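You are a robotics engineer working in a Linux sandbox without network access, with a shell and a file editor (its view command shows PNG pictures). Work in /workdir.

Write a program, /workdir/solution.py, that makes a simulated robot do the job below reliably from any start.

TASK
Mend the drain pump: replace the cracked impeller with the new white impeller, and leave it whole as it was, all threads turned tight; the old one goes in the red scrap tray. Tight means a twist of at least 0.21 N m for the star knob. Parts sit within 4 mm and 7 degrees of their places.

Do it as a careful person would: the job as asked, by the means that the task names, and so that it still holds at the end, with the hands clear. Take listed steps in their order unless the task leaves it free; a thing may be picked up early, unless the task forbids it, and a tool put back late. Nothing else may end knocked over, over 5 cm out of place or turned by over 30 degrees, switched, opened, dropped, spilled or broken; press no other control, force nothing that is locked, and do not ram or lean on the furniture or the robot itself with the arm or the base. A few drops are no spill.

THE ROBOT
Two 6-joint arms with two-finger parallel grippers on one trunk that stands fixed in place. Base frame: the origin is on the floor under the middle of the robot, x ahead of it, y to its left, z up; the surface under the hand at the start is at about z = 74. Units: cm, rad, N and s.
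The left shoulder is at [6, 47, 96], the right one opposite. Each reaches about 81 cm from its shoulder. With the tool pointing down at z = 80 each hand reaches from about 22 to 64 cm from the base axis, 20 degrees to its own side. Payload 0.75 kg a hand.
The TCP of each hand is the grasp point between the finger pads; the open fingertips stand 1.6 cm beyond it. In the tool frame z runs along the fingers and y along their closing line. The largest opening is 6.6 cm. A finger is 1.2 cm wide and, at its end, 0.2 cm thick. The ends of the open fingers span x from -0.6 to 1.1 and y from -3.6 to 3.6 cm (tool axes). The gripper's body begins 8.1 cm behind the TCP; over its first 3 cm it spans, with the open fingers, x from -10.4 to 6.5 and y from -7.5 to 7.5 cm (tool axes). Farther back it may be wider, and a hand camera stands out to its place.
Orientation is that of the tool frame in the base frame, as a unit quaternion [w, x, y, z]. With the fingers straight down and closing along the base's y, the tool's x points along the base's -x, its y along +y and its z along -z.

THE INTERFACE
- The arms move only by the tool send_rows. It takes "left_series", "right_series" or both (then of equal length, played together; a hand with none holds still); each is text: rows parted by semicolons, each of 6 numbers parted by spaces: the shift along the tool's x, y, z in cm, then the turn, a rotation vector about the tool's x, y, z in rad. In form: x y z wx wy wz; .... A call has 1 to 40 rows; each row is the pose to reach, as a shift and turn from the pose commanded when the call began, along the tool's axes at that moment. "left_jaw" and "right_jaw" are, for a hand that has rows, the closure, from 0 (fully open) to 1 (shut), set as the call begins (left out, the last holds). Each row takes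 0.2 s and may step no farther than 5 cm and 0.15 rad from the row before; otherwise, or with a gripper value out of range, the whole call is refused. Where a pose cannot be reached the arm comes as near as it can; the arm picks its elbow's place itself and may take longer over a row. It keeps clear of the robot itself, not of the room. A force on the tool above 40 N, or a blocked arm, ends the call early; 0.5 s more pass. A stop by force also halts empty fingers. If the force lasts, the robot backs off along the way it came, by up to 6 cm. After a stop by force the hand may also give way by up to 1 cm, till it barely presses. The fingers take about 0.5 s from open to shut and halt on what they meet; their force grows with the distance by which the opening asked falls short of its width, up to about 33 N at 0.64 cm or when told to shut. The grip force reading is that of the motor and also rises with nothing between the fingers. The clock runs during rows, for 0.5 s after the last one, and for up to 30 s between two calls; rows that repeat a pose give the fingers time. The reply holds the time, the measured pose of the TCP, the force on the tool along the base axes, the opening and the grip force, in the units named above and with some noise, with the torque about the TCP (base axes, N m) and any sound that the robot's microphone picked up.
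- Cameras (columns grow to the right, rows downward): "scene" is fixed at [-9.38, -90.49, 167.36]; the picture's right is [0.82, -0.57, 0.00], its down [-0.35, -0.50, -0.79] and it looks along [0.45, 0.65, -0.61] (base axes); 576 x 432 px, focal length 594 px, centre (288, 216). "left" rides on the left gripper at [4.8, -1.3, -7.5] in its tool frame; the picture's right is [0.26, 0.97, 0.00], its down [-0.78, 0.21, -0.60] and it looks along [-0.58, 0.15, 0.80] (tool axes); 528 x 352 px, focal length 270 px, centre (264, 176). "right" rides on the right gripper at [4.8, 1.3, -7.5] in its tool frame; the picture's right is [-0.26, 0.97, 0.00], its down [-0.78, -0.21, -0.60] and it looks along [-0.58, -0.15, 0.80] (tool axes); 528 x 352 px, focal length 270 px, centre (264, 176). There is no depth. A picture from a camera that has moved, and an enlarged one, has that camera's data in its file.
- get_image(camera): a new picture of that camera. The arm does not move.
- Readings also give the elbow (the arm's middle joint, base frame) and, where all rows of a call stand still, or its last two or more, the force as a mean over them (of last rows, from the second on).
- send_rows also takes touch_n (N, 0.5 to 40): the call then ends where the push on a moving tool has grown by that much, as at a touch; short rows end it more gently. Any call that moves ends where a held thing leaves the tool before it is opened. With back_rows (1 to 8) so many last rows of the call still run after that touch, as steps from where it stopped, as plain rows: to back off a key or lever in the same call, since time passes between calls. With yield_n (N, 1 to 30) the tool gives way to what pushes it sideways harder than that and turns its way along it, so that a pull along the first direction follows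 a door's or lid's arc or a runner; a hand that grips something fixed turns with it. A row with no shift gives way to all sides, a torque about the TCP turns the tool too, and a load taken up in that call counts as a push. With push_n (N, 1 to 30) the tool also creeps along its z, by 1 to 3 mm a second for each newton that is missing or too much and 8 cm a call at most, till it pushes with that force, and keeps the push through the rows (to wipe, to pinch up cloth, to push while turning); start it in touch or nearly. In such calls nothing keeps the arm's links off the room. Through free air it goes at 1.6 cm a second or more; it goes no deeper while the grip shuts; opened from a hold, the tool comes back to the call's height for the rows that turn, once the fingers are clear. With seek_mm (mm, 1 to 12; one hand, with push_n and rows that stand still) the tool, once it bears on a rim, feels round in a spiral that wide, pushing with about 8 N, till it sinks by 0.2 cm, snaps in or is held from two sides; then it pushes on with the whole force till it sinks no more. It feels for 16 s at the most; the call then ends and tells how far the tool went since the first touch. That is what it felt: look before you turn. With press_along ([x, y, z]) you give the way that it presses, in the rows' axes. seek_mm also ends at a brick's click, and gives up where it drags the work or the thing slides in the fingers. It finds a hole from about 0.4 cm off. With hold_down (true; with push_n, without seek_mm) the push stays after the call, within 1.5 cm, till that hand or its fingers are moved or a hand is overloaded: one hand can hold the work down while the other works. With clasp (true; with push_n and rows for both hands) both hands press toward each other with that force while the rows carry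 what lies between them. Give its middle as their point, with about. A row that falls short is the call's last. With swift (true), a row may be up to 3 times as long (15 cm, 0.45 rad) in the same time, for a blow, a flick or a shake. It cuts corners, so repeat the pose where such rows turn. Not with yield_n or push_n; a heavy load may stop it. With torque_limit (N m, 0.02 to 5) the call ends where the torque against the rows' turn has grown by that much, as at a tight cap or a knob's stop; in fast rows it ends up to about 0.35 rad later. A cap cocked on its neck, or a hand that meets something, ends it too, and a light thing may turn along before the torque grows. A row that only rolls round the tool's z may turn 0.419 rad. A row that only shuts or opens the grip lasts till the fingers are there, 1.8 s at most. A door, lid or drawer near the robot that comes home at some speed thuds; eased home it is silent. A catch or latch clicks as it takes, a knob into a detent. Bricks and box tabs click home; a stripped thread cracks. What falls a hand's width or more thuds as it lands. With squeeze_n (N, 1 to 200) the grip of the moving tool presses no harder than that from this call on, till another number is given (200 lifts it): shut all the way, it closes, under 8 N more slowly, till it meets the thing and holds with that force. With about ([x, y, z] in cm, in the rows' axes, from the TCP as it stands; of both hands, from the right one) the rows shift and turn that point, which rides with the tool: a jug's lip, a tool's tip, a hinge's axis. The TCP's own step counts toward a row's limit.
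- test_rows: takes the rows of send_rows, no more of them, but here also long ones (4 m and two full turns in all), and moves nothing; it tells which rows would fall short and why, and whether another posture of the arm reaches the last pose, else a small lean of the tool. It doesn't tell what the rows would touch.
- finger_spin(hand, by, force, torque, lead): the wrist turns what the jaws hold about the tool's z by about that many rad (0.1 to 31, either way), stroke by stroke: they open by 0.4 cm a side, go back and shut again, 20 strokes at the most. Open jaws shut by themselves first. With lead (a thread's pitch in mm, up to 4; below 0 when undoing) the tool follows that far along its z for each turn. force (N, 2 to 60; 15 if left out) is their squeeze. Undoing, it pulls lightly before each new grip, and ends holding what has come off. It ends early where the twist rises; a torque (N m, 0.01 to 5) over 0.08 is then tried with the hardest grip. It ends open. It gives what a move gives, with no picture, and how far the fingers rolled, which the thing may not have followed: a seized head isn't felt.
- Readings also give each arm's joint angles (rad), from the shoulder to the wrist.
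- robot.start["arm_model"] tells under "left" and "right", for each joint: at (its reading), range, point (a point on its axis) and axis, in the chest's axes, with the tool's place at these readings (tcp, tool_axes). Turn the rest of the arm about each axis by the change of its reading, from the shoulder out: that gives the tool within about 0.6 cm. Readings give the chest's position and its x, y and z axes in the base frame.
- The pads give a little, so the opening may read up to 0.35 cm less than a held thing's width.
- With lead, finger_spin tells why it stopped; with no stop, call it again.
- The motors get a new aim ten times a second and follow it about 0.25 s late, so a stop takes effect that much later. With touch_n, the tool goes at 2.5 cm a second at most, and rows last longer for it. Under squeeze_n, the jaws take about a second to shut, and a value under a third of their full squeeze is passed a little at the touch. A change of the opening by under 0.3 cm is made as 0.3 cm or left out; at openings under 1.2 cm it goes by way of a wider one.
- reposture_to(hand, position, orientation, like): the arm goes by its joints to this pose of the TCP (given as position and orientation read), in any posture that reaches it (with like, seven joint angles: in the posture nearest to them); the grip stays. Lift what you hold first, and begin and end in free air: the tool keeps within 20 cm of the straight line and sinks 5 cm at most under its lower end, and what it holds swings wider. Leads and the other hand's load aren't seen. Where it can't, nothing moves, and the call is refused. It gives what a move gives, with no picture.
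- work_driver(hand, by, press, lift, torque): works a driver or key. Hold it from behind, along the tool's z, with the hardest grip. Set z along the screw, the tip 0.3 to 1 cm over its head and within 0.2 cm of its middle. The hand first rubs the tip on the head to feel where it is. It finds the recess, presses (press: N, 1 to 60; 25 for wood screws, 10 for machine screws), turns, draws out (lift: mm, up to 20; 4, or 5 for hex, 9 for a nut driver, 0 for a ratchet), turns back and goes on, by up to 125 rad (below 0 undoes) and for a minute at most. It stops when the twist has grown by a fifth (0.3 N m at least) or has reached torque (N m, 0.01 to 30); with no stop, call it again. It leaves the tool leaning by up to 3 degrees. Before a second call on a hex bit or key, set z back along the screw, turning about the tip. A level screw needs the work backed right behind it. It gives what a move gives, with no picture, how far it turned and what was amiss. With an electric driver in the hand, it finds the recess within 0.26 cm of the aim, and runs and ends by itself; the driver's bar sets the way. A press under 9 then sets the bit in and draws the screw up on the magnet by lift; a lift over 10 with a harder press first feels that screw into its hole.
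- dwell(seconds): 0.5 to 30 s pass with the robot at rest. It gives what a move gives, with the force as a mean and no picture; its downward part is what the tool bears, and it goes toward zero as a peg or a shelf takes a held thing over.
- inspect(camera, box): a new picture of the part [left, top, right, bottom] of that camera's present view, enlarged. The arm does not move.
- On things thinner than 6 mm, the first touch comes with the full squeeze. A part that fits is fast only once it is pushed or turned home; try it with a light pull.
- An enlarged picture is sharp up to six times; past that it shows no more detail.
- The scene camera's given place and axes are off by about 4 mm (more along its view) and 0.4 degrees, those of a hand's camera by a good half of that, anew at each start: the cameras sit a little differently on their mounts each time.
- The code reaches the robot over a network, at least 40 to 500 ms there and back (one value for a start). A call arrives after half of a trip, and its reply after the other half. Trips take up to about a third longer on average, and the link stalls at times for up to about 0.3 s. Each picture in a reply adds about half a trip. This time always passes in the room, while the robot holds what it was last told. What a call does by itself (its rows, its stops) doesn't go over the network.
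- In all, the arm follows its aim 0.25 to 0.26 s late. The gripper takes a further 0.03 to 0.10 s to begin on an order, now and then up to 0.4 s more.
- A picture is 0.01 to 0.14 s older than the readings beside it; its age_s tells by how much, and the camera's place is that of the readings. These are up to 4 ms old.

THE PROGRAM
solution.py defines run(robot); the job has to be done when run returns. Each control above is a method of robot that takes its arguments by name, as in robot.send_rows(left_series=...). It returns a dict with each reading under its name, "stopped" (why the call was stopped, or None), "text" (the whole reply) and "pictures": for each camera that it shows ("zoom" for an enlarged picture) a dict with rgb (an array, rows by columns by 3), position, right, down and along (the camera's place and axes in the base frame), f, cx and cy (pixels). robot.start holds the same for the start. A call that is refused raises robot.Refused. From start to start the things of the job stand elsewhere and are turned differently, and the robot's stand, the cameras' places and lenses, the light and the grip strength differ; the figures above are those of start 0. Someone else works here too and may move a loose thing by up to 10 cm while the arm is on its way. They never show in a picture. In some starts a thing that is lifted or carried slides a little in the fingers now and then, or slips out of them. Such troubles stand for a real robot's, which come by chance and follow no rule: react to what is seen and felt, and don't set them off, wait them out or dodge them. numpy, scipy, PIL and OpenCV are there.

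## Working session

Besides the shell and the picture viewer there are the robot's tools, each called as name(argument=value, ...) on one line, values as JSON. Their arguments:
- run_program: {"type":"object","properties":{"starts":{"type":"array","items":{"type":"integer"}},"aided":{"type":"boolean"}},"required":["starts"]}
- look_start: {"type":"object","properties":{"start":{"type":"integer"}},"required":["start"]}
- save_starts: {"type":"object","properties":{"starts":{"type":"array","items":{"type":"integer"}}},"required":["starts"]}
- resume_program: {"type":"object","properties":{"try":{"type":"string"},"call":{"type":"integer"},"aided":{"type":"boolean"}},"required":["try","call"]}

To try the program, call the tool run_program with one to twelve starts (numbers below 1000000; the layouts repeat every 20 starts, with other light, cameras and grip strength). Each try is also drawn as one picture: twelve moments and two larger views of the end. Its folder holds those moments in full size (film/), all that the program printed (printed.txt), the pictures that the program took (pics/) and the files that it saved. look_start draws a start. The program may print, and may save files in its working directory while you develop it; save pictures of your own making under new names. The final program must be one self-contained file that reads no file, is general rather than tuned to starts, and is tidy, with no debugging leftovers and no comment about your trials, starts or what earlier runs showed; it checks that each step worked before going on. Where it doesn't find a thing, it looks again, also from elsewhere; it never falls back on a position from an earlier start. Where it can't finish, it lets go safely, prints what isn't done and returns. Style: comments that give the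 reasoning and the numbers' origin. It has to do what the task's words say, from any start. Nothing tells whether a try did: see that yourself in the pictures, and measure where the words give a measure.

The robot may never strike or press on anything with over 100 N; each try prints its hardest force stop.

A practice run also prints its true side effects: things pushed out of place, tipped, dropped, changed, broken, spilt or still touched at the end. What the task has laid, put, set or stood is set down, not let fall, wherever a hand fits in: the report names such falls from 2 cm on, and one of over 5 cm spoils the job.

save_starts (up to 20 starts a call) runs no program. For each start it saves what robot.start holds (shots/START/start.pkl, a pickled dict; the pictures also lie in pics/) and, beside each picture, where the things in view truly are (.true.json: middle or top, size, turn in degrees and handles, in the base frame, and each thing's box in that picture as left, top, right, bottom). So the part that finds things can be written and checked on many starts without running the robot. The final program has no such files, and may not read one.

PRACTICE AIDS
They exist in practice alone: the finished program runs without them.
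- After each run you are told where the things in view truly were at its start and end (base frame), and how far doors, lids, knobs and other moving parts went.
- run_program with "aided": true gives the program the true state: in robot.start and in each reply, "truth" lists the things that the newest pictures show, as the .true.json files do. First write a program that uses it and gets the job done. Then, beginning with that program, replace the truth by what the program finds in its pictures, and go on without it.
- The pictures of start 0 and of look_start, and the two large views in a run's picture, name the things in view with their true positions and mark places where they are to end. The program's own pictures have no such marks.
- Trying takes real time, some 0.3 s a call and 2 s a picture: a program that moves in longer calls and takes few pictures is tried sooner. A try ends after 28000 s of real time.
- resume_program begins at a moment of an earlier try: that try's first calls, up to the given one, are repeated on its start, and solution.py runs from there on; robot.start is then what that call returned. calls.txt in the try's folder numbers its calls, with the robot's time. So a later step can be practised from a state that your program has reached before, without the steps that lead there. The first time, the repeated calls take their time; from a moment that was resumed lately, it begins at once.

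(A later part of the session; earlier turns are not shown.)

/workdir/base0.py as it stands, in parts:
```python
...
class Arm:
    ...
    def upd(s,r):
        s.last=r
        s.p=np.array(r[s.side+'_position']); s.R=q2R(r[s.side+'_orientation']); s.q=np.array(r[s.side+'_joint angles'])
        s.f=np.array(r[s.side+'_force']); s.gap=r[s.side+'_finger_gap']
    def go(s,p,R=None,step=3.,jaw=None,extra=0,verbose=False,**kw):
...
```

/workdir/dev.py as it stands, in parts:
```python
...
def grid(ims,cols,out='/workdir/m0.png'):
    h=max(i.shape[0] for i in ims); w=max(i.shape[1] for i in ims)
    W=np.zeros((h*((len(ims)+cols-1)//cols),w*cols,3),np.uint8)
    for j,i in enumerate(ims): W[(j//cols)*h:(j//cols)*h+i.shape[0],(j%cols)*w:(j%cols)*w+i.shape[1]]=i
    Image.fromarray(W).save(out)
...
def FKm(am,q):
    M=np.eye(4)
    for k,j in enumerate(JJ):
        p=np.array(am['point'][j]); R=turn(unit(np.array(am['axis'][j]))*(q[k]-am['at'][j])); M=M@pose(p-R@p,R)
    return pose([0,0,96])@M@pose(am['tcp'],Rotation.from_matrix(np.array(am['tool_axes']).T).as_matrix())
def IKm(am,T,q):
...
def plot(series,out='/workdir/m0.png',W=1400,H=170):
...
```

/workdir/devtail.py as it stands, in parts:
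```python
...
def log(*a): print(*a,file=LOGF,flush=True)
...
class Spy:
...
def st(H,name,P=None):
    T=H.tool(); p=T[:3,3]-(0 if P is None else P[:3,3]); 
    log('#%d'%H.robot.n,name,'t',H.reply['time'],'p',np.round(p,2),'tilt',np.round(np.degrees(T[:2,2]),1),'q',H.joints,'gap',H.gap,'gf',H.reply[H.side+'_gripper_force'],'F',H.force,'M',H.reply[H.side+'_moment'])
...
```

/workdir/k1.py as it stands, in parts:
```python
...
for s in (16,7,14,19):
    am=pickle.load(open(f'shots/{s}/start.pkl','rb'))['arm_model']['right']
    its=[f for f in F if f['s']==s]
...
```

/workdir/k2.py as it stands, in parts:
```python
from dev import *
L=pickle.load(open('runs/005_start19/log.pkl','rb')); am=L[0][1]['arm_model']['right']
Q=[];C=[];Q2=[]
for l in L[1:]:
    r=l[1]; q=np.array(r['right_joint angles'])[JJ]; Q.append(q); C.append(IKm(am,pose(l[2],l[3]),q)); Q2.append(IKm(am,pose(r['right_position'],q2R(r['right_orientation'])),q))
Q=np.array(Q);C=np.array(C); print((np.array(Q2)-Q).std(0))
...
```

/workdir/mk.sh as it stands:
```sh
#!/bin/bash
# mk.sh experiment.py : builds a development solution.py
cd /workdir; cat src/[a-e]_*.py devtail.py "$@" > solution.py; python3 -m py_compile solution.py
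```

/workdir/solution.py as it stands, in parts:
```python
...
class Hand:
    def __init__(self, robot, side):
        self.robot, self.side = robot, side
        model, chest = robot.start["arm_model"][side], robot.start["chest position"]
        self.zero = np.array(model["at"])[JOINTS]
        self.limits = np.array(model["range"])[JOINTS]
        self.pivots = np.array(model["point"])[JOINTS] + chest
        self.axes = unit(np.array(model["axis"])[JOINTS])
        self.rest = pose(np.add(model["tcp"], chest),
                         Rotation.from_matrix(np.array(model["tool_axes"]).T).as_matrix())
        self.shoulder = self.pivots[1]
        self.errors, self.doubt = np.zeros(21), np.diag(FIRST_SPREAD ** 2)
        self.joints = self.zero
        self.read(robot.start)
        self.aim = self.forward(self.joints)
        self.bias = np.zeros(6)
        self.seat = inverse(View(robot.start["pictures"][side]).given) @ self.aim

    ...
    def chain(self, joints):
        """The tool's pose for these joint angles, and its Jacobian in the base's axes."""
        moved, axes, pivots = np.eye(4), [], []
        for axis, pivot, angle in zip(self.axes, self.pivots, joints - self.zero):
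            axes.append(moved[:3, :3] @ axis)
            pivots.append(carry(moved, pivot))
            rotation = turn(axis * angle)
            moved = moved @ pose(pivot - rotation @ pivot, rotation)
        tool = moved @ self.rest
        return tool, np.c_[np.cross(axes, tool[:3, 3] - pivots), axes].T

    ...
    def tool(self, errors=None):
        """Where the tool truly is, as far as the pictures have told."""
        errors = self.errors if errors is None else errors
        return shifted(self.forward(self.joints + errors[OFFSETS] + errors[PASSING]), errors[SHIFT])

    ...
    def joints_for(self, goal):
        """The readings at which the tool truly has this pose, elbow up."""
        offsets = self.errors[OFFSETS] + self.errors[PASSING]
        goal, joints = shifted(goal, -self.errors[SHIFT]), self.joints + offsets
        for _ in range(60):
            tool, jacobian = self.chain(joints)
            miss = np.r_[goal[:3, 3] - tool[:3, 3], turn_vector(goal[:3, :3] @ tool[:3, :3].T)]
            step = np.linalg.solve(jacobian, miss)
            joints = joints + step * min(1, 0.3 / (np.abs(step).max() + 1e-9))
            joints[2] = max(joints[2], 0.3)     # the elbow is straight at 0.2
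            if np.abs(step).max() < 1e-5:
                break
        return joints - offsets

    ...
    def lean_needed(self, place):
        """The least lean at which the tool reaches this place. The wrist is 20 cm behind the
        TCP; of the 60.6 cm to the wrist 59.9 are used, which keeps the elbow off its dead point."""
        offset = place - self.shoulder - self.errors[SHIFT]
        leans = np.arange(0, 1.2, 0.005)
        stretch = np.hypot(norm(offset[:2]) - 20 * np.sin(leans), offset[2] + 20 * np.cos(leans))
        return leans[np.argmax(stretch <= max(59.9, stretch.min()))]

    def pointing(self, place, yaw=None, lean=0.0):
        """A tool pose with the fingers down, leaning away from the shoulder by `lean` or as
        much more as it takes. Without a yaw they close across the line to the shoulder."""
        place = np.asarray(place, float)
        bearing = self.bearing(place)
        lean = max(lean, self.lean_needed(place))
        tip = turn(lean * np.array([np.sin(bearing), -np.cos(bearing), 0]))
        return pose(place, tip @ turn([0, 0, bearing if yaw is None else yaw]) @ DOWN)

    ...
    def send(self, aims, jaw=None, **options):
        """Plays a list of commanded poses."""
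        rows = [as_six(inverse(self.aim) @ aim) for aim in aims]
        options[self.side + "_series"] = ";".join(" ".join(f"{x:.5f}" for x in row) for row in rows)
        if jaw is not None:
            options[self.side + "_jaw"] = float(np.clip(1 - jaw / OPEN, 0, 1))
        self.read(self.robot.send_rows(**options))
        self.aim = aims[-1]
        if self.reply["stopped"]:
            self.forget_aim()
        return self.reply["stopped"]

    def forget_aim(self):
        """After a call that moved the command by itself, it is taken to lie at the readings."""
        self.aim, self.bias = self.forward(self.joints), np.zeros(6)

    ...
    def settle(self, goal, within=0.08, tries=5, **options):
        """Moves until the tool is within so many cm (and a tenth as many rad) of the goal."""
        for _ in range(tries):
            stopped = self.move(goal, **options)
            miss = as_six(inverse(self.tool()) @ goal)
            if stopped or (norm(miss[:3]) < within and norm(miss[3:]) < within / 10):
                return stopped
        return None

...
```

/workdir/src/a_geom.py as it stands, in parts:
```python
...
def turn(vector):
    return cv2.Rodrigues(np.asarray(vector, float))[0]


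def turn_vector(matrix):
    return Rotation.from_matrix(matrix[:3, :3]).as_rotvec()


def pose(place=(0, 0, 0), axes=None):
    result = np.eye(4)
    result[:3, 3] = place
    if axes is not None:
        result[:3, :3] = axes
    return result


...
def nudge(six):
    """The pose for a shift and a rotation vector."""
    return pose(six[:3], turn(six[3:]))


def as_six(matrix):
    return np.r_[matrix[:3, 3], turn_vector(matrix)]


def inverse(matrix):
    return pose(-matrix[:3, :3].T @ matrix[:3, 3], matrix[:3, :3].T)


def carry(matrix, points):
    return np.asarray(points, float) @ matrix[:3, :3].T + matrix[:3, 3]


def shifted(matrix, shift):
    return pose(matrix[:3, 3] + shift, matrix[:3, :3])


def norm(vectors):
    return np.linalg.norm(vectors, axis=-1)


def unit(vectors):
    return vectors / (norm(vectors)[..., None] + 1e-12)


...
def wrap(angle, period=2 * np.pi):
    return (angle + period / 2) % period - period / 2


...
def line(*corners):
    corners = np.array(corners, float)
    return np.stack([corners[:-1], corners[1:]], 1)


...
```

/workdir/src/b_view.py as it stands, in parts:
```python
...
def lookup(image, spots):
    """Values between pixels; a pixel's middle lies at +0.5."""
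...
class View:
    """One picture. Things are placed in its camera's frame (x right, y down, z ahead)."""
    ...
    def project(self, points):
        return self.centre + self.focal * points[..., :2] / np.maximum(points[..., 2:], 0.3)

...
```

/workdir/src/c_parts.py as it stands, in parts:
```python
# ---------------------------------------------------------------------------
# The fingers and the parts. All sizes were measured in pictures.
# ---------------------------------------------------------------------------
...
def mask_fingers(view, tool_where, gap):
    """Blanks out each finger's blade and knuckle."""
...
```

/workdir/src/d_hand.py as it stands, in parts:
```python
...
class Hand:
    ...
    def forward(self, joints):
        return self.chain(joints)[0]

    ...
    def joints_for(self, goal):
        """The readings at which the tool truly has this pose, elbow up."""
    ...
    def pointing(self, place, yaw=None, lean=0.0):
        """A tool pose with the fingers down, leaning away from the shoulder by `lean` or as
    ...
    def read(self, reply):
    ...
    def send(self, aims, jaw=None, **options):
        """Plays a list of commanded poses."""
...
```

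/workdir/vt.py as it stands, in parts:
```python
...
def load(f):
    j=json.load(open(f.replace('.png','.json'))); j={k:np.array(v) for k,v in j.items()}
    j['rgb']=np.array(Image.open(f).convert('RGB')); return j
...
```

```bash
cd /workdir && cat runs/011_start14/log.txt | sed 's/  */ /g' | cut -c1-200
```

```text
57.5 {'yield_n': 30} 600 935 503 0 1699 -1 | -2 -16 -5 0 -8 -10
0 0 moved 0 2 -2 0 -2 0 | cmd-q -2 -18 -3 0 -6 -10 3.2
0 8 moved 0 2 2 2 -5 -7 | cmd-q 6 -20 -5 -2 -1 -3 4.6
0 8 moved 9 0 10 0 -4 0 | cmd-q 5 -20 -15 -2 3 -3 6.0
0 8 moved 12 0 -8 -4 7 0 | cmd-q 1 -20 -7 2 -4 -3 7.3
0 -8 moved -2 0 -7 0 6 0 | cmd-q -5 -20 0 2 -10 -3 8.7
0 -8 moved -10 0 1 2 -4 0 | cmd-q -3 -20 -1 0 -6 -3 10.1
0 -8 moved -9 1 9 0 -9 -2 | cmd-q -2 -21 -10 0 3 -1 11.5
0 -8 moved -9 0 -14 2 14 0 | cmd-q -1 -21 4 -2 -11 -1 12.9
4 3 moved 0 4 14 0 -12 0 | cmd-q -1 -25 -10 -2 4 -1 14.3
4 3 moved 0 0 11 -2 -5 0 | cmd-q -1 -25 -21 0 12 -1 15.7
4 3 moved 0 0 0 0 2 0 | cmd-q -1 -25 -21 0 13 -1 17.1
4 3 moved 0 -4 -18 0 22 0 | cmd-q -1 -21 -3 0 -6 -1 18.4
4 -3 moved 0 0 0 0 0 0 | cmd-q -1 -21 -3 0 -9 -1 19.8
4 -3 moved 0 4 16 0 -22 0 | cmd-q -1 -25 -19 0 10 -1 21.2
4 -3 moved 0 -2 -4 0 7 0 | cmd-q -1 -23 -15 0 0 -1 22.6
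4 -3 moved 0 -2 -15 0 7 0 | cmd-q -1 -21 0 0 -10 -1 24.0
57.5 {'touch_n': 39} 600 935 503 0 1699 -1 | 3 -25 -10 2 3 -1
0 0 moved 0 0 4 0 -1 0 | cmd-q 3 -25 -14 2 4 -1 26.2
0 8 moved 9 0 0 4 0 0 | cmd-q 2 -25 -14 -2 4 -1 27.6
0 8 moved 8 -4 -9 -2 10 0 | cmd-q 2 -21 -5 0 -6 -1 29.0
0 8 moved 6 2 -5 0 4 0 | cmd-q 4 -23 0 0 -10 -1 30.4
0 -8 moved 0 0 -7 0 3 -2 | cmd-q -4 -23 7 0 -13 1 31.8
0 -8 moved -9 2 1 2 -5 0 | cmd-q -3 -25 6 -2 -8 1 33.1
0 -8 moved -9 0 2 0 -2 0 | cmd-q -2 -25 4 -2 -6 1 34.5
0 -8 moved -3 2 14 -2 -12 0 | cmd-q -7 -27 -10 0 6 1 35.9
4 3 moved -4 -2 -12 0 14 0 | cmd-q -3 -25 2 0 -5 1 37.3
4 3 moved 0 0 0 0 0 0 | cmd-q -3 -25 2 0 -2 1 38.7
4 3 moved 0 0 16 0 0 0 | cmd-q -3 -25 -14 0 1 1 40.1
4 3 moved -2 2 7 0 0 0 | cmd-q -1 -27 -21 0 4 1 41.4
4 -3 moved 0 -2 -2 0 0 0 | cmd-q -1 -25 -19 0 1 1 42.8
4 -3 moved 0 -2 -21 0 9 0 | cmd-q -1 -23 2 0 -11 1 44.2
4 -3 moved 0 7 23 0 -27 0 | cmd-q -1 -30 -21 0 13 1 45.6
4 -3 moved 0 -2 0 0 0 0 | cmd-q -1 -28 -21 0 10 1 47.0
44 {} 600 336 1553 0 1254 -1 | 3 -31 -2 0 3 1
0 0 moved 0 0 2 0 0 0 | cmd-q 3 -31 -4 0 3 1 50.3
0 8 moved 9 -2 0 -2 0 2 | cmd-q 2 -29 -4 2 3 -1 51.7
0 8 moved 3 0 0 0 6 0 | cmd-q 7 -29 -4 2 -3 -1 53.1
0 8 moved 12 0 0 0 -6 0 | cmd-q 3 -29 -4 2 3 -1 54.5
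0 -8 moved -1 0 0 2 7 -2 | cmd-q -4 -29 -4 0 -4 1 55.9
0 -8 moved -7 -2 0 0 -3 0 | cmd-q -5 -27 -4 0 -1 1 57.3
0 -8 moved -9 0 0 0 2 0 | cmd-q -4 -27 -4 0 -3 1 58.7
0 -8 moved -5 0 0 0 -7 0 | cmd-q -7 -27 -4 0 4 1 60.1
4 3 moved -4 0 2 2 1 0 | cmd-q -3 -27 -6 -2 6 1 61.5
4 3 moved 0 0 0 0 0 0 | cmd-q -3 -27 -6 -2 9 1 62.9
4 3 moved 0 -2 0 0 11 0 | cmd-q -3 -25 -6 -2 1 1 64.2
4 3 moved 0 0 0 0 0 0 | cmd-q -3 -25 -6 -2 4 1 65.7
4 -3 moved 0 0 1 0 2 0 | cmd-q -3 -25 -7 -2 -1 1 67.1
4 -3 moved 0 0 0 0 0 0 | cmd-q -3 -25 -7 -2 -4 1 68.5
4 -3 moved 0 0 0 0 -11 0 | cmd-q -3 -25 -7 -2 4 1 69.9
4 -3 moved 0 0 0 0 0 0 | cmd-q -3 -25 -7 -2 1 1 71.3
44 {'yield_n': 30} 600 336 1553 0 1254 -1 | 5 -24 -7 -2 -1 1
0 0 moved 0 0 0 0 0 0 | cmd-q 5 -24 -7 -2 -1 1 73.5
0 8 moved 11 0 0 -4 0 2 | cmd-q 2 -24 -7 2 -1 -1 74.9
0 8 moved 5 0 0 2 2 0 | cmd-q 5 -24 -7 0 -3 -1 76.2
0 8 moved 10 0 0 2 -6 2 | cmd-q 3 -24 -7 -2 3 -3 77.6
0 -8 moved 0 0 0 -4 0 0 | cmd-q -5 -24 -7 2 3 -3 79.0
0 -8 moved -10 0 0 2 0 -2 | cmd-q -3 -24 -7 0 3 -1 80.4
0 -8 moved -7 -2 0 0 2 0 | cmd-q -4 -22 -7 0 1 -1 81.8
0 -8 moved -5 0 0 -2 0 0 | cmd-q -7 -22 -7 2 1 -1 83.2
4 3 moved -2 0 0 2 0 0 | cmd-q -5 -22 -7 0 4 -1 84.6
4 3 moved -2 0 0 0 0 0 | cmd-q -3 -22 -7 0 7 -1 86.0
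4 3 moved 0 0 0 0 11 0 | cmd-q -3 -22 -7 0 -1 -1 87.3
4 3 moved 0 0 0 0 0 0 | cmd-q -3 -22 -7 0 2 -1 88.7
4 -3 moved 0 0 0 0 0 0 | cmd-q -3 -22 -7 0 -1 -1 90.1
4 -3 moved 0 0 0 0 0 0 | cmd-q -3 -22 -7 0 -4 -1 91.5
4 -3 moved 0 -2 0 0 -11 0 | cmd-q -3 -20 -7 0 4 -1 92.9
4 -3 moved 0 0 0 0 0 0 | cmd-q -3 -20 -7 0 1 -1 94.3
```

```bash
cd /workdir && cat > q1.py <<'E'
exec(open('dev.py').read()); exec(open('src/d_hand.py').read())
import re
class R: start=pickle.load(open('shots/14/start.pkl','rb'))
H=Hand(R,'right')
L=[l for l in open('runs/011_start14/log.txt') if 'moved' in l]
obs=np.array([[int(x) for x in l.split('moved')[1].split('|')[0].split()] for l in L])
b=0.6
def sim(qp,qr,mode):
    out=[]
    for r in (57.5,57.5,44,44):
        p=H.shoulder+[r*np.cos(b),r*np.sin(b),-3]; G=H.pointing(p); qc=H.joints_for(G); T=G; last=qc.copy()
        for j,steps in ((0,[0,8,8,8,-8,-8,-8,-8]),(4,[3,3,3,3,-3,-3,-3,-3])):
            for s in steps:
                qc=qc.copy(); qc[j]+=s/1000; a=H.forward(qc)
                Q=np.array([qp]*3+[qr]*3)
                if mode==0: T=T@nudge(np.round(as_six(inverse(T)@a)/Q)*Q)
                if mode==1: T=nudge(np.round(as_six(a)/Q)*Q)
                if mode==2:
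                    e=Rotation.from_matrix(a[:3,:3]).as_euler('xyz'); T=pose(np.round(a[:3,3]/qp)*qp,Rotation.from_euler('xyz',np.round(e/qr)*qr).as_matrix())
                if mode==3:
                    e=Rotation.from_matrix(a[:3,:3]).as_quat(); T=pose(np.round(a[:3,3]/qp)*qp,Rotation.from_quat(np.round(e/qr*2)*qr/2).as_matrix())
                if mode==4:
                    d=np.round(np.r_[a[:3,3]-T[:3,3],turn_vector(a[:3,:3]@T[:3,:3].T)]/Q)*Q; T=pose(T[:3,3]+d[:3],turn(d[3:])@T[:3,:3])
                q=H.joints_for(T); out.append((q-last)*1000); last=q
    return np.array(out)
for mode in range(5):
  for qp in (0.001,0.05,0.1,0.2):
    print(mode,qp,[ '%.2f'%np.corrcoef(sim(qp,qr,mode)[:,4],obs[:,4])[0,1] for qr in (0.001,0.005,0.01,0.02)])
E
export OMP_NUM_THREADS=1 OPENBLAS_NUM_THREADS=1; python3 q1.py
```

```text
0 0.001 ['0.26', '-0.01', '0.12', '0.13']
0 0.05 ['0.21', '-0.03', '0.12', '0.12']
0 0.1 ['0.19', '-0.03', '0.08', '0.14']
0 0.2 ['0.09', '-0.02', '0.21', '0.11']
1 0.001 ['0.19', '0.05', '0.07', '-0.15']
1 0.05 ['0.18', '0.07', '0.07', '-0.16']
1 0.1 ['-0.00', '-0.02', '0.02', '-0.18']
1 0.2 ['0.25', '0.17', '0.18', '-0.08']
2 0.001 ['0.26', '-0.01', '0.11', '-0.11']
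2 0.05 ['0.24', '-0.00', '0.12', '-0.10']
2 0.1 ['0.02', '-0.07', '0.06', '-0.15']
2 0.2 ['0.25', '0.16', '0.20', '0.02']
3 0.001 ['0.27', '0.00', '0.15', '-0.11']
3 0.05 ['0.26', '0.01', '0.16', '-0.10']
3 0.1 ['0.03', '-0.06', '0.08', '-0.16']
3 0.2 ['0.26', '0.17', '0.22', '0.02']
4 0.001 ['0.27', '0.18', '0.14', '-0.22']
4 0.05 ['0.17', '0.16', '0.14', '-0.23']
4 0.1 ['0.20', '0.16', '0.21', '-0.06']
4 0.2 ['-0.04', '0.01', '0.04', '-0.20']
```

```bash
cd /workdir && cat > exp3.py <<'E'
def run(robot):
    robot=Spy(robot); H=Hand(robot,'right')
    b=0.6; r=44
    p=H.shoulder+[r*np.cos(b),r*np.sin(b),-3]
    G=H.pointing(p); q=Rotation.from_matrix(G[:3,:3]).as_quat()
    rr=robot.reposture_to(hand='right',position=list(map(float,p)),orientation=[float(q[3])]+list(map(float,q[:3]))); H.read(rr); H.aim=G
    qc=H.joints_for(G); q00=qc.copy(); out=[]
    robot.dwell(seconds=10)
    for j,s,n in ((4,1,36),(5,1,30),(0,1,30),(3,1,30)):
        for sg in (1,-1):
            for i in range(n):
                qc=qc.copy(); qc[j]+=sg*s/1000; a=H.forward(qc)
                H.send([a]*2); out.append((qc-q00,H.joints-q00))
    pickle.dump(out,open('st.pkl','wb'))
E
./mk.sh exp3.py
```

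```text
(no output)
```

run_program(starts=[14], aided=true)

```text
start 14: the program ran to its end; ended at 262 s after 254 calls; force stops 0; side effects: none; picture: runs/012_start14/film.png
truly, at the start (base frame, cm): pump motor middle [49.0, -9.0, 77.5], turned -90.0 degrees; pump housing middle [47.6, -9.0, 82.6], turned -90.0 degrees; white impeller middle [53.0, -30.5, 75.8], turned -90.0 degrees; star knob middle [49.0, -3.3, 82.5], turned -90.0 degrees; star knob middle [49.0, -14.7, 82.5], turned -90.0 degrees; scrap top [51.4, 20.8, 74.4], turned -78.0 degrees; red scrap tray middle [51.4, 20.8, 75.2], turned -78.0 degrees; spares board middle [53.0, -34.0, 75.1], turned -90.0 degrees
truly, at the end (base frame, cm): pump motor middle [49.0, -9.0, 77.5], turned -90.0 degrees; pump housing middle [47.6, -9.0, 82.6], turned -90.0 degrees; white impeller middle [53.0, -30.5, 75.8], turned -90.0 degrees; star knob middle [49.0, -14.7, 82.5], turned -90.0 degrees; scrap top [51.4, 20.8, 74.4], turned -78.0 degrees; spares board middle [53.0, -34.0, 75.1], turned -90.0 degrees; red scrap tray middle [51.4, 20.8, 75.2], turned -78.0 degrees; drain pump leaflet middle [77.9, -19.4, 87.3], turned -83.0 degrees
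```

```bash
cd /workdir && python3 - <<'E'
exec(open('dev.py').read())
o=np.array(pickle.load(open('runs/012_start14/st.pkl','rb')))*1000
plot([(f'j{j}',[o[:,0,j],o[:,1,j]]) for j in range(6)],H=140)
E
```

```text
(no output)
```

View /workdir/m0.png

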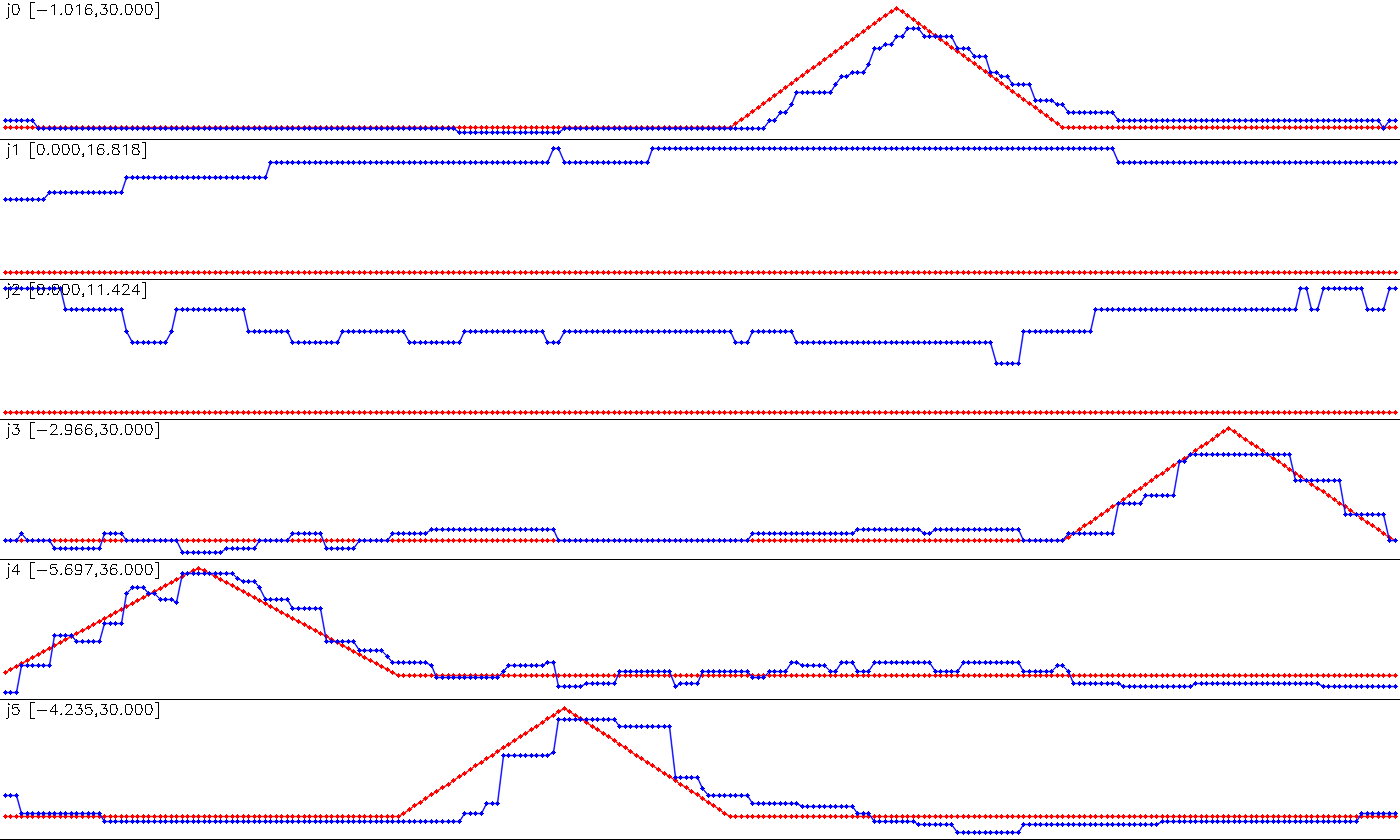

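```bash
cd /workdir && cat > top.py <<'E'
exec(open('dev.py').read())
ims=[]
for s in (0,5,7,14,16,19):
    S=pickle.load(open(f'shots/{s}/start.pkl','rb')); v=View(S['pictures']['scene'])
    k=4; xs=np.arange(95,0,-1/k); ys=np.arange(55,-65,-1/k)
    P=np.stack(list(np.meshgrid(xs,ys,indexing='ij'))+[np.full((len(xs),len(ys)),74.)],-1)
    im=lookup(v.rgb,v.project(carry(inverse(v.given),P))).copy()
    for x in range(10,95,10): cv2.line(im,(0,(95-x)*k),(8,(95-x)*k),(255,255,0)); cv2.putText(im,str(x),(10,(95-x)*k+4),0,0.35,(255,255,0))
    for y in range(-60,55,10): cv2.putText(im,str(y),((55-y)*k-8,10),0,0.35,(255,255,0))
    for r in (35,45,55): cv2.circle(im,((55+47)*k,(95-6)*k),r*k,(0,255,255))
    cv2.circle(im,((55-47)*k,(95-6)*k),57*k,(255,0,255))
    ims.append(im)
grid(ims,3)
E
python3 top.py
```

```text
(no output)
```

View /workdir/m0.png

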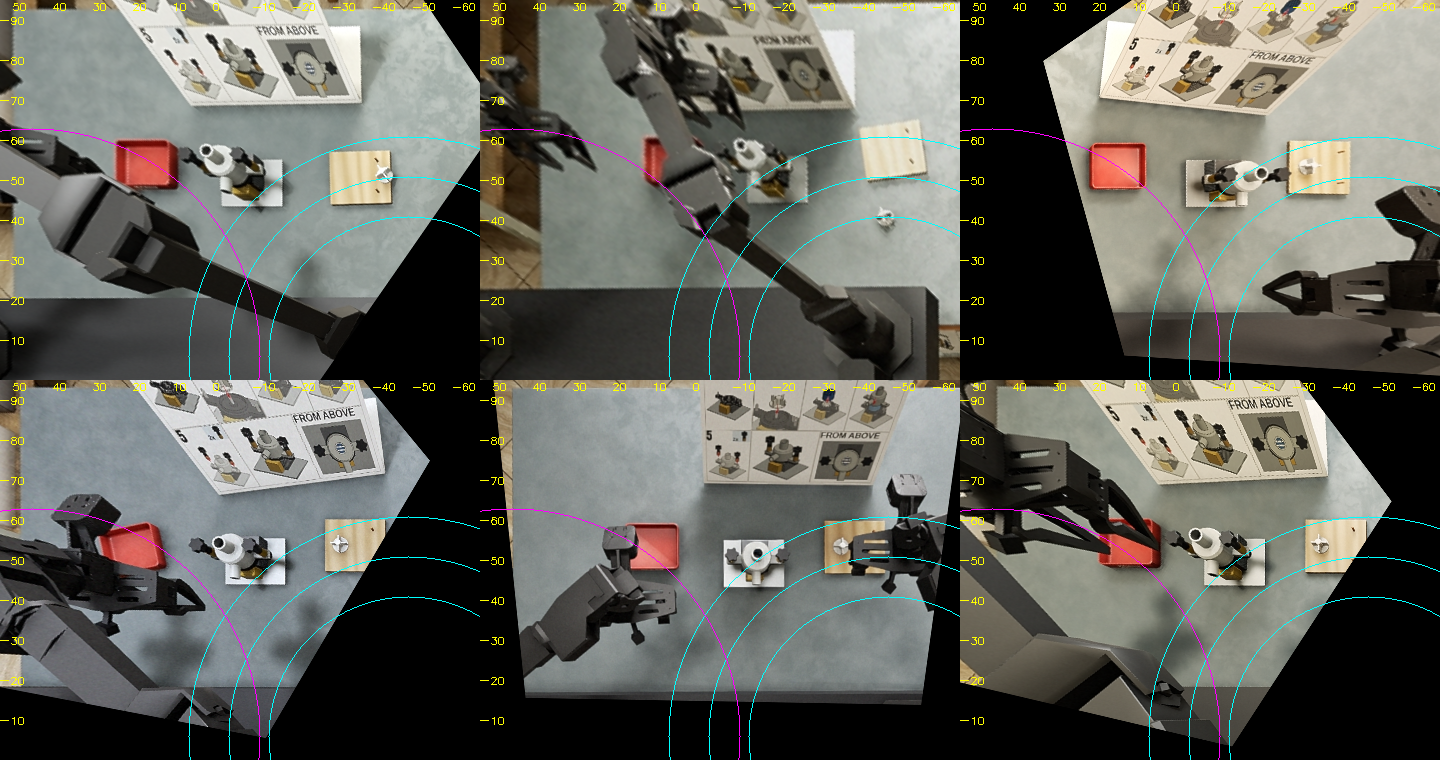

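```bash
cd /workdir && cp src/d_hand.py old_d_hand.py && cat > src/d_hand.py <<'E'


# ---------------------------------------------------------------------------
# A hand: where it truly is, and how to get it to a pose in spite of friction.
# ---------------------------------------------------------------------------

DOWN = np.diag([-1.0, 1.0, -1.0])       # fingers down, closing along the base's y
JOINTS = [0, 1, 3, 4, 5, 6]             # the third of the seven readings is always 0
OPEN = 6.6
# What is learnt from pictures, with its spread before the first: six joint offsets, a shift
# of the base, the camera's seat, and the part of the joint offsets that passes with a move
# (the readings come in steps of 0.0015 rad).
OFFSETS, SHIFT, SEAT, PASSING = slice(0, 6), slice(6, 9), slice(9, 15), slice(15, 21)
PASSING_SPREAD = 0.0009
FIRST_SPREAD = np.r_[0.03, 0.02, 0.02, 0.05, 0.05, 0.06, [0.6] * 3,
                     0.06, 0.04, 0.08, [0.004] * 3, [PASSING_SPREAD] * 6]
# A joint rests short of its command by its sag, plus or minus its friction (rad), and each
# new command misses by some jitter. These are first guesses; every move refines them.
SAG = np.array([0.0, -0.012, -0.003, 0.0, 0.0, 0.0])
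FRICTION = np.array([0.004, 0.012, 0.007, 0.001, 0.001, 0.004])
JITTER = np.array([0.0015, 0.002, 0.002, 0.002, 0.003, 0.003])


class Hand:
    def __init__(self, robot, side):
        self.robot, self.side = robot, side
        model, chest = robot.start["arm_model"][side], robot.start["chest position"]
        self.zero = np.array(model["at"])[JOINTS]
        self.pivots = np.array(model["point"])[JOINTS] + chest
        self.axes = unit(np.array(model["axis"])[JOINTS])
        self.rest = pose(np.add(model["tcp"], chest),
                         Rotation.from_matrix(np.array(model["tool_axes"]).T).as_matrix())
        self.shoulder = self.pivots[1]
        self.errors, self.doubt = np.zeros(21), np.diag(FIRST_SPREAD ** 2)
        self.things = {}
        self.lag = np.c_[SAG, FRICTION]
        self.lag_doubt = np.array([np.diag([0.005, friction / 3]) ** 2 for friction in FRICTION])
        self.joints = self.zero
        self.read(robot.start)
        self.aim = self.forward(self.joints)
        self.seat = inverse(View(robot.start["pictures"][side]).given) @ self.aim

    # -- kinematics

    def chain(self, joints):
        """The tool's pose for these joint angles, and its Jacobian in the base's axes."""
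        moved, axes, pivots = np.eye(4), [], []
        for axis, pivot, angle in zip(self.axes, self.pivots, joints - self.zero):
            axes.append(moved[:3, :3] @ axis)
            pivots.append(carry(moved, pivot))
            rotation = turn(axis * angle)
            moved = moved @ pose(pivot - rotation @ pivot, rotation)
        tool = moved @ self.rest
        return tool, np.c_[np.cross(axes, tool[:3, 3] - pivots), axes].T

    def forward(self, joints):
        return self.chain(joints)[0]

    def tool(self, errors=None):
        """Where the tool truly is, as far as the pictures have told."""
        errors = self.errors if errors is None else errors
        return shifted(self.forward(self.joints + errors[OFFSETS] + errors[PASSING]), errors[SHIFT])

    def tool_in_camera(self, errors=None):
        return self.seat @ nudge((self.errors if errors is None else errors)[SEAT])

    def camera(self, errors=None):
        return self.tool(errors) @ inverse(self.tool_in_camera(errors))

    def joints_for(self, goal):
        """The readings at which the tool truly has this pose, elbow up."""
        offsets = self.errors[OFFSETS] + self.errors[PASSING]
        goal, joints = shifted(goal, -self.errors[SHIFT]), self.joints + offsets
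        for _ in range(60):
            tool, jacobian = self.chain(joints)
            miss = np.r_[goal[:3, 3] - tool[:3, 3], turn_vector(goal[:3, :3] @ tool[:3, :3].T)]
            step = np.linalg.solve(jacobian, miss)
            joints = joints + step * min(1, 0.3 / (np.abs(step).max() + 1e-9))
            joints[2] = max(joints[2], 0.3)     # the elbow is straight at 0.2
            if np.abs(step).max() < 1e-5:
                break
        joints = joints - offsets
        joints[5] = np.clip(wrap(joints[5]), -3.0, 3.0)
        return joints

    def bearing(self, place):
        return np.arctan2(*(place - self.shoulder)[1::-1])

    def lean_needed(self, place):
        """The least lean at which the tool reaches this place. The wrist is 20 cm behind the
        TCP; of the 60.6 cm to the wrist 58 are used, as the joints jitter near full stretch."""
        offset = place - self.shoulder - self.errors[SHIFT]
        leans = np.arange(0, 1.2, 0.005)
        stretch = np.hypot(norm(offset[:2]) - 20 * np.sin(leans), offset[2] + 20 * np.cos(leans))
        return leans[np.argmax(stretch <= max(58, stretch.min()))]

    def pointing(self, place, yaw=None, lean=0.0):
        """A tool pose with the fingers down, leaning away from the shoulder by `lean` or as
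        much more as it takes. Without a yaw they close across the line to the shoulder."""
        place = np.asarray(place, float)
        bearing = self.bearing(place)
        lean = max(lean, self.lean_needed(place))
        tip = turn(lean * np.array([np.sin(bearing), -np.cos(bearing), 0]))
        return pose(place, tip @ turn([0, 0, bearing if yaw is None else yaw]) @ DOWN)

    # -- readings and pictures

    def read(self, reply):
        joints = np.array(reply[self.side + "_joint angles"])[JOINTS]
        moved = np.abs(joints - self.joints)
        keep, fresh = np.ones(len(self.errors)), np.zeros(len(self.errors))
        keep[PASSING] = np.exp(-np.minimum(moved / 0.02, 2))
        fresh[PASSING] = (1 - keep[PASSING] ** 2) * PASSING_SPREAD ** 2
        fresh[OFFSETS] = 0.002 ** 2 * moved[:3].sum()       # the links bend with the posture
        self.errors = self.errors * keep
        self.doubt = self.doubt * np.outer(keep, keep) + np.diag(fresh)
        self.joints, self.reply = joints, reply
        self.gap = reply[self.side + "_finger_gap"]
        self.force = np.array(reply[self.side + "_force"])

    def look(self, box=None):
        if box is None:
            view = View(self.robot.get_image(camera=self.side)["pictures"][self.side])
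        else:
            reply = self.robot.inspect(camera=self.side, box=[float(edge) for edge in box])
            view = View(reply["pictures"]["zoom"])
        mask_fingers(view, self.tool_in_camera(), self.gap)
        return view

    def note(self, name, where, spread):
        """Puts a thing into the filter, or puts it there anew, with six standard deviations."""
        if name in self.things:
            slot = self.things[name][1]
        else:
            slot = slice(len(self.errors), len(self.errors) + 6)
            self.errors, self.doubt = np.pad(self.errors, (0, 6)), np.pad(self.doubt, (0, 6))
        self.things[name] = where, slot
        self.errors[slot] = self.doubt[slot] = self.doubt[:, slot] = 0
        self.loosen(name, spread)

    def loosen(self, name, spread):
        """The thing may have moved by this much."""
        slot = self.things[name][1]
        self.doubt[slot, slot] += np.diag(np.square(spread))

    def where(self, name, errors=None):
        start, slot = self.things[name]
        return start @ nudge((self.errors if errors is None else errors)[slot])

    def expect(self, name):
        """Where a thing should appear, and how that hangs on the filter's errors."""
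        def seen(errors):
            return inverse(self.camera(errors)) @ self.where(name, errors)
        where, slopes = seen(self.errors), np.zeros((6, len(self.errors)))
        for index in np.r_[:21, self.things[name][1]]:
            errors = self.errors.copy()
            errors[index] += 1e-5
            slopes[:, index] = as_six(inverse(where) @ seen(errors)) / 1e-5
        return where, slopes

    def learn_from(self, view, name, shape, others=(), start=None, widths=(4, 2.5, 1.5, 1, 1),
                   least=0.4):
        """One Kalman step on a picture of a noted thing. The shapes are right to about
        0.2 mm and 0.1 degrees, so no picture counts for more than that."""
        where, slopes = self.expect(name)
        spread = slopes @ self.doubt @ slopes.T + np.diag([0.02] * 3 + [0.002] * 3) ** 2
        fit = view.fit(shape, where if start is None else start, spread, others, widths, where)
        if fit.share >= least:
            gain = self.doubt @ slopes.T
            self.errors = self.errors + gain @ np.linalg.solve(spread, as_six(inverse(where) @ fit.where))
            weight = np.linalg.solve(np.eye(6) + fit.information @ spread, fit.information)
            self.doubt = self.doubt - gain @ weight @ gain.T
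        return fit

    # -- moving

    def send(self, aims, jaw=None, **options):
        """Plays a list of commanded poses."""
        rows = np.round([as_six(inverse(self.aim) @ aim) for aim in aims], 5)
        options[self.side + "_series"] = ";".join(" ".join(f"{x:.5f}" for x in row) for row in rows)
        if jaw is not None:
            options[self.side + "_jaw"] = float(np.clip(1 - jaw / OPEN, 0, 1))
        self.read(self.robot.send_rows(**options))
        self.aim = self.aim @ nudge(rows[-1])
        if self.reply["stopped"] or "push_n" in options or "yield_n" in options:
            self.forget_aim()
        return self.reply["stopped"]

    def forget_aim(self):
        """After a call that moved the command by itself, it is taken to lie at the readings."""
        self.aim = self.forward(self.joints)
        self.lag_doubt[:, 0, 0] += FRICTION ** 2

    def resync(self):
        """Makes the commanded pose known again: only reposture_to takes an absolute one."""
        self.aim = self.forward(self.joints + self.lag[:, 0])
        x, y, z, w = Rotation.from_matrix(self.aim[:3, :3]).as_quat().tolist()
        self.read(self.robot.reposture_to(hand=self.side, position=self.aim[:3, 3].tolist(),
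                                          orientation=[w, x, y, z]))

    def move(self, goal, jaw=None, speed=4.0, rest=3, learn=True, **options):
        """One straight move, `speed` cm a row at most. Each joint's command leads it by its
        friction from the first row on, and drops back at the end so that it doesn't creep."""
        start, end = self.joints, self.joints_for(goal)
        side = np.clip((end - start) / 0.003, -1, 1)
        lead = self.lag[:, 0] + side * self.lag[:, 1]
        first, last = self.forward(start + lead), self.forward(end + lead)
        swing = np.abs(end - start)
        count = int(1.5 * max(norm(last[:3, 3] - first[:3, 3]) / speed,
                              (swing[[0, 3, 5]].sum() + abs((end - start)[[1, 2, 4]].sum())) / 0.14)) + 1
        aims = [first]
        for share in np.arange(1, count + 1) / count:
            share = share ** 2 * (3 - 2 * share)
            aims.append(pose(first[:3, 3] + share * (last[:3, 3] - first[:3, 3]),
                             self.forward(start + lead + share * (end - start))[:3, :3]))
        aims += [last] * rest + [self.forward(end + self.lag[:, 0])] * bool(rest)
        for index in range(0, len(aims), 40):
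            if self.send(aims[index:index + 40], jaw, **options):
                return self.reply["stopped"]
        self.lag_doubt[:, 0, 0] += (0.008 * swing[1:3].sum() * FRICTION / FRICTION.max()) ** 2 + 0.0005 ** 2
        if learn and rest:
            self.learn_lag(side, end - self.joints)
        return None

    def learn_lag(self, side, miss):
        """One Kalman step per joint on its sag and its friction."""
        for joint in range(6):
            slope, doubt = np.array([1, side[joint]]), self.lag_doubt[joint]
            # A joint that had no way to go tells little: it may rest anywhere in its friction.
            noise = JITTER[joint] ** 2 + ((1 - abs(side[joint])) * FRICTION[joint]) ** 2
            gain = doubt @ slope / (slope @ doubt @ slope + noise)
            self.lag[joint] += gain * np.clip(miss[joint], -0.02, 0.02)
            self.lag_doubt[joint] = doubt - np.outer(gain, slope @ doubt) + np.diag([0, FRICTION[joint] / 15]) ** 2

    def settle(self, goal, within=0.1, tries=6, **options):
        """Moves until the tool is within so many cm (and a tenth as many rad) of the goal."""
        for _ in range(tries):
            stopped = self.move(goal, **options)
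            miss = as_six(inverse(self.tool()) @ goal)
            if stopped or (norm(miss[:3]) < within and norm(miss[3:]) < within / 10):
                return stopped
        return None

    def jaws(self, opening, rows=3, **options):
        self.send([self.aim] * rows, opening, **options)
        return self.gap
E
cat > exp4.py <<'E'
def run(robot):
    robot=Spy(robot); H=Hand(robot,'right'); H.resync()
    rng=np.random.default_rng(0)
    f=lambda x:' '.join('%3d'%v for v in np.round(x*1000))
    def mv(G,name,**k):
        H.move(G,**k); e=H.tool()[:3,3]-G[:3,3]; b=H.bearing(G[:3,3]); e=turn([0,0,-b])@e
        log(name,'%5.2f %5.2f %5.2f'%tuple(e),'|',f(H.joints-H.joints_for(G)),'| sag',f(H.lag[:,0]),'| fr',f(H.lag[:,1]))
    for p in ([36,-10.3,88],[36,-21.7,88],[30,-30,82],[36,-16,84],[36,-10.3,88]):
        p=np.array(p,float)
        mv(H.pointing(p+[0,0,5]),'far ')
        mv(H.pointing(p),'down'); mv(H.pointing(p),'same'); mv(H.pointing(p),'same')
        p=p+np.r_[rng.normal(0,0.2,2),0]
        mv(H.pointing(p),'adj '); mv(H.pointing(p),'same')
        mv(H.pointing(p-[0,0,1.5]),'dn15',speed=0.5); mv(H.pointing(p),'up15',speed=0.5)
E
./mk.sh exp4.py
```

```text
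(no output)
```

run_program(starts=[14,7], aided=true)

```text
start 14: the program ran to its end; ended at 88 s after 41 calls; force stops 0; side effects: none; picture: runs/013_start14/film.png
truly, at the start (base frame, cm): pump motor middle [49.0, -9.0, 77.5], turned -90.0 degrees; pump housing middle [47.6, -9.0, 82.6], turned -90.0 degrees; white impeller middle [53.0, -30.5, 75.8], turned -90.0 degrees; star knob middle [49.0, -3.3, 82.5], turned -90.0 degrees; star knob middle [49.0, -14.7, 82.5], turned -90.0 degrees; scrap top [51.4, 20.8, 74.4], turned -78.0 degrees; red scrap tray middle [51.4, 20.8, 75.2], turned -78.0 degrees; spares board middle [53.0, -34.0, 75.1], turned -90.0 degrees
truly, at the end (base frame, cm): pump motor middle [49.0, -9.0, 77.5], turned -90.0 degrees; pump housing middle [47.6, -9.0, 82.6], turned -90.0 degrees; white impeller middle [53.0, -30.5, 75.8], turned -90.0 degrees; star knob middle [49.0, -3.3, 82.5], turned -90.0 degrees; star knob middle [49.0, -14.7, 82.5], turned -90.0 degrees; scrap top [51.4, 20.8, 74.4], turned -78.0 degrees; spares board middle [53.0, -34.0, 75.1], turned -90.0 degrees; red scrap tray middle [51.4, 20.8, 75.2], turned -78.0 degrees; drain pump leaflet middle [77.9, -19.4, 87.3], turned -83.0 degrees

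start 7: the program ran to its end; ended at 103 s after 41 calls; force stops 0; side effects: none; picture: runs/013_start7/film.png
truly, at the start (base frame, cm): pump motor middle [49.0, -9.0, 77.5], turned -90.0 degrees; pump housing middle [47.6, -9.0, 82.6], turned -90.0 degrees; white impeller middle [53.0, -30.9, 75.8], turned -91.0 degrees; star knob middle [49.0, -3.3, 82.5], turned -90.0 degrees; star knob middle [49.0, -14.7, 82.5], turned -90.0 degrees; scrap top [53.0, 16.0, 74.4], turned -90.0 degrees; red scrap tray middle [53.0, 16.0, 75.2], turned -90.0 degrees
truly, at the end (base frame, cm): pump motor middle [49.0, -9.0, 77.5], turned -90.0 degrees; pump housing middle [47.6, -9.0, 82.6], turned -90.0 degrees; white impeller middle [53.0, -30.9, 75.8], turned -91.0 degrees; star knob middle [49.0, -3.3, 82.5], turned -90.0 degrees; star knob middle [49.0, -14.7, 82.5], turned -90.0 degrees; scrap top [53.0, 16.0, 74.4], turned -90.0 degrees; spares board middle [52.9, -34.4, 75.1], turned -91.0 degrees; red scrap tray middle [53.0, 16.0, 75.2], turned -90.0 degrees; drain pump leaflet middle [77.7, -2.1, 87.3], turned -96.0 degrees
```

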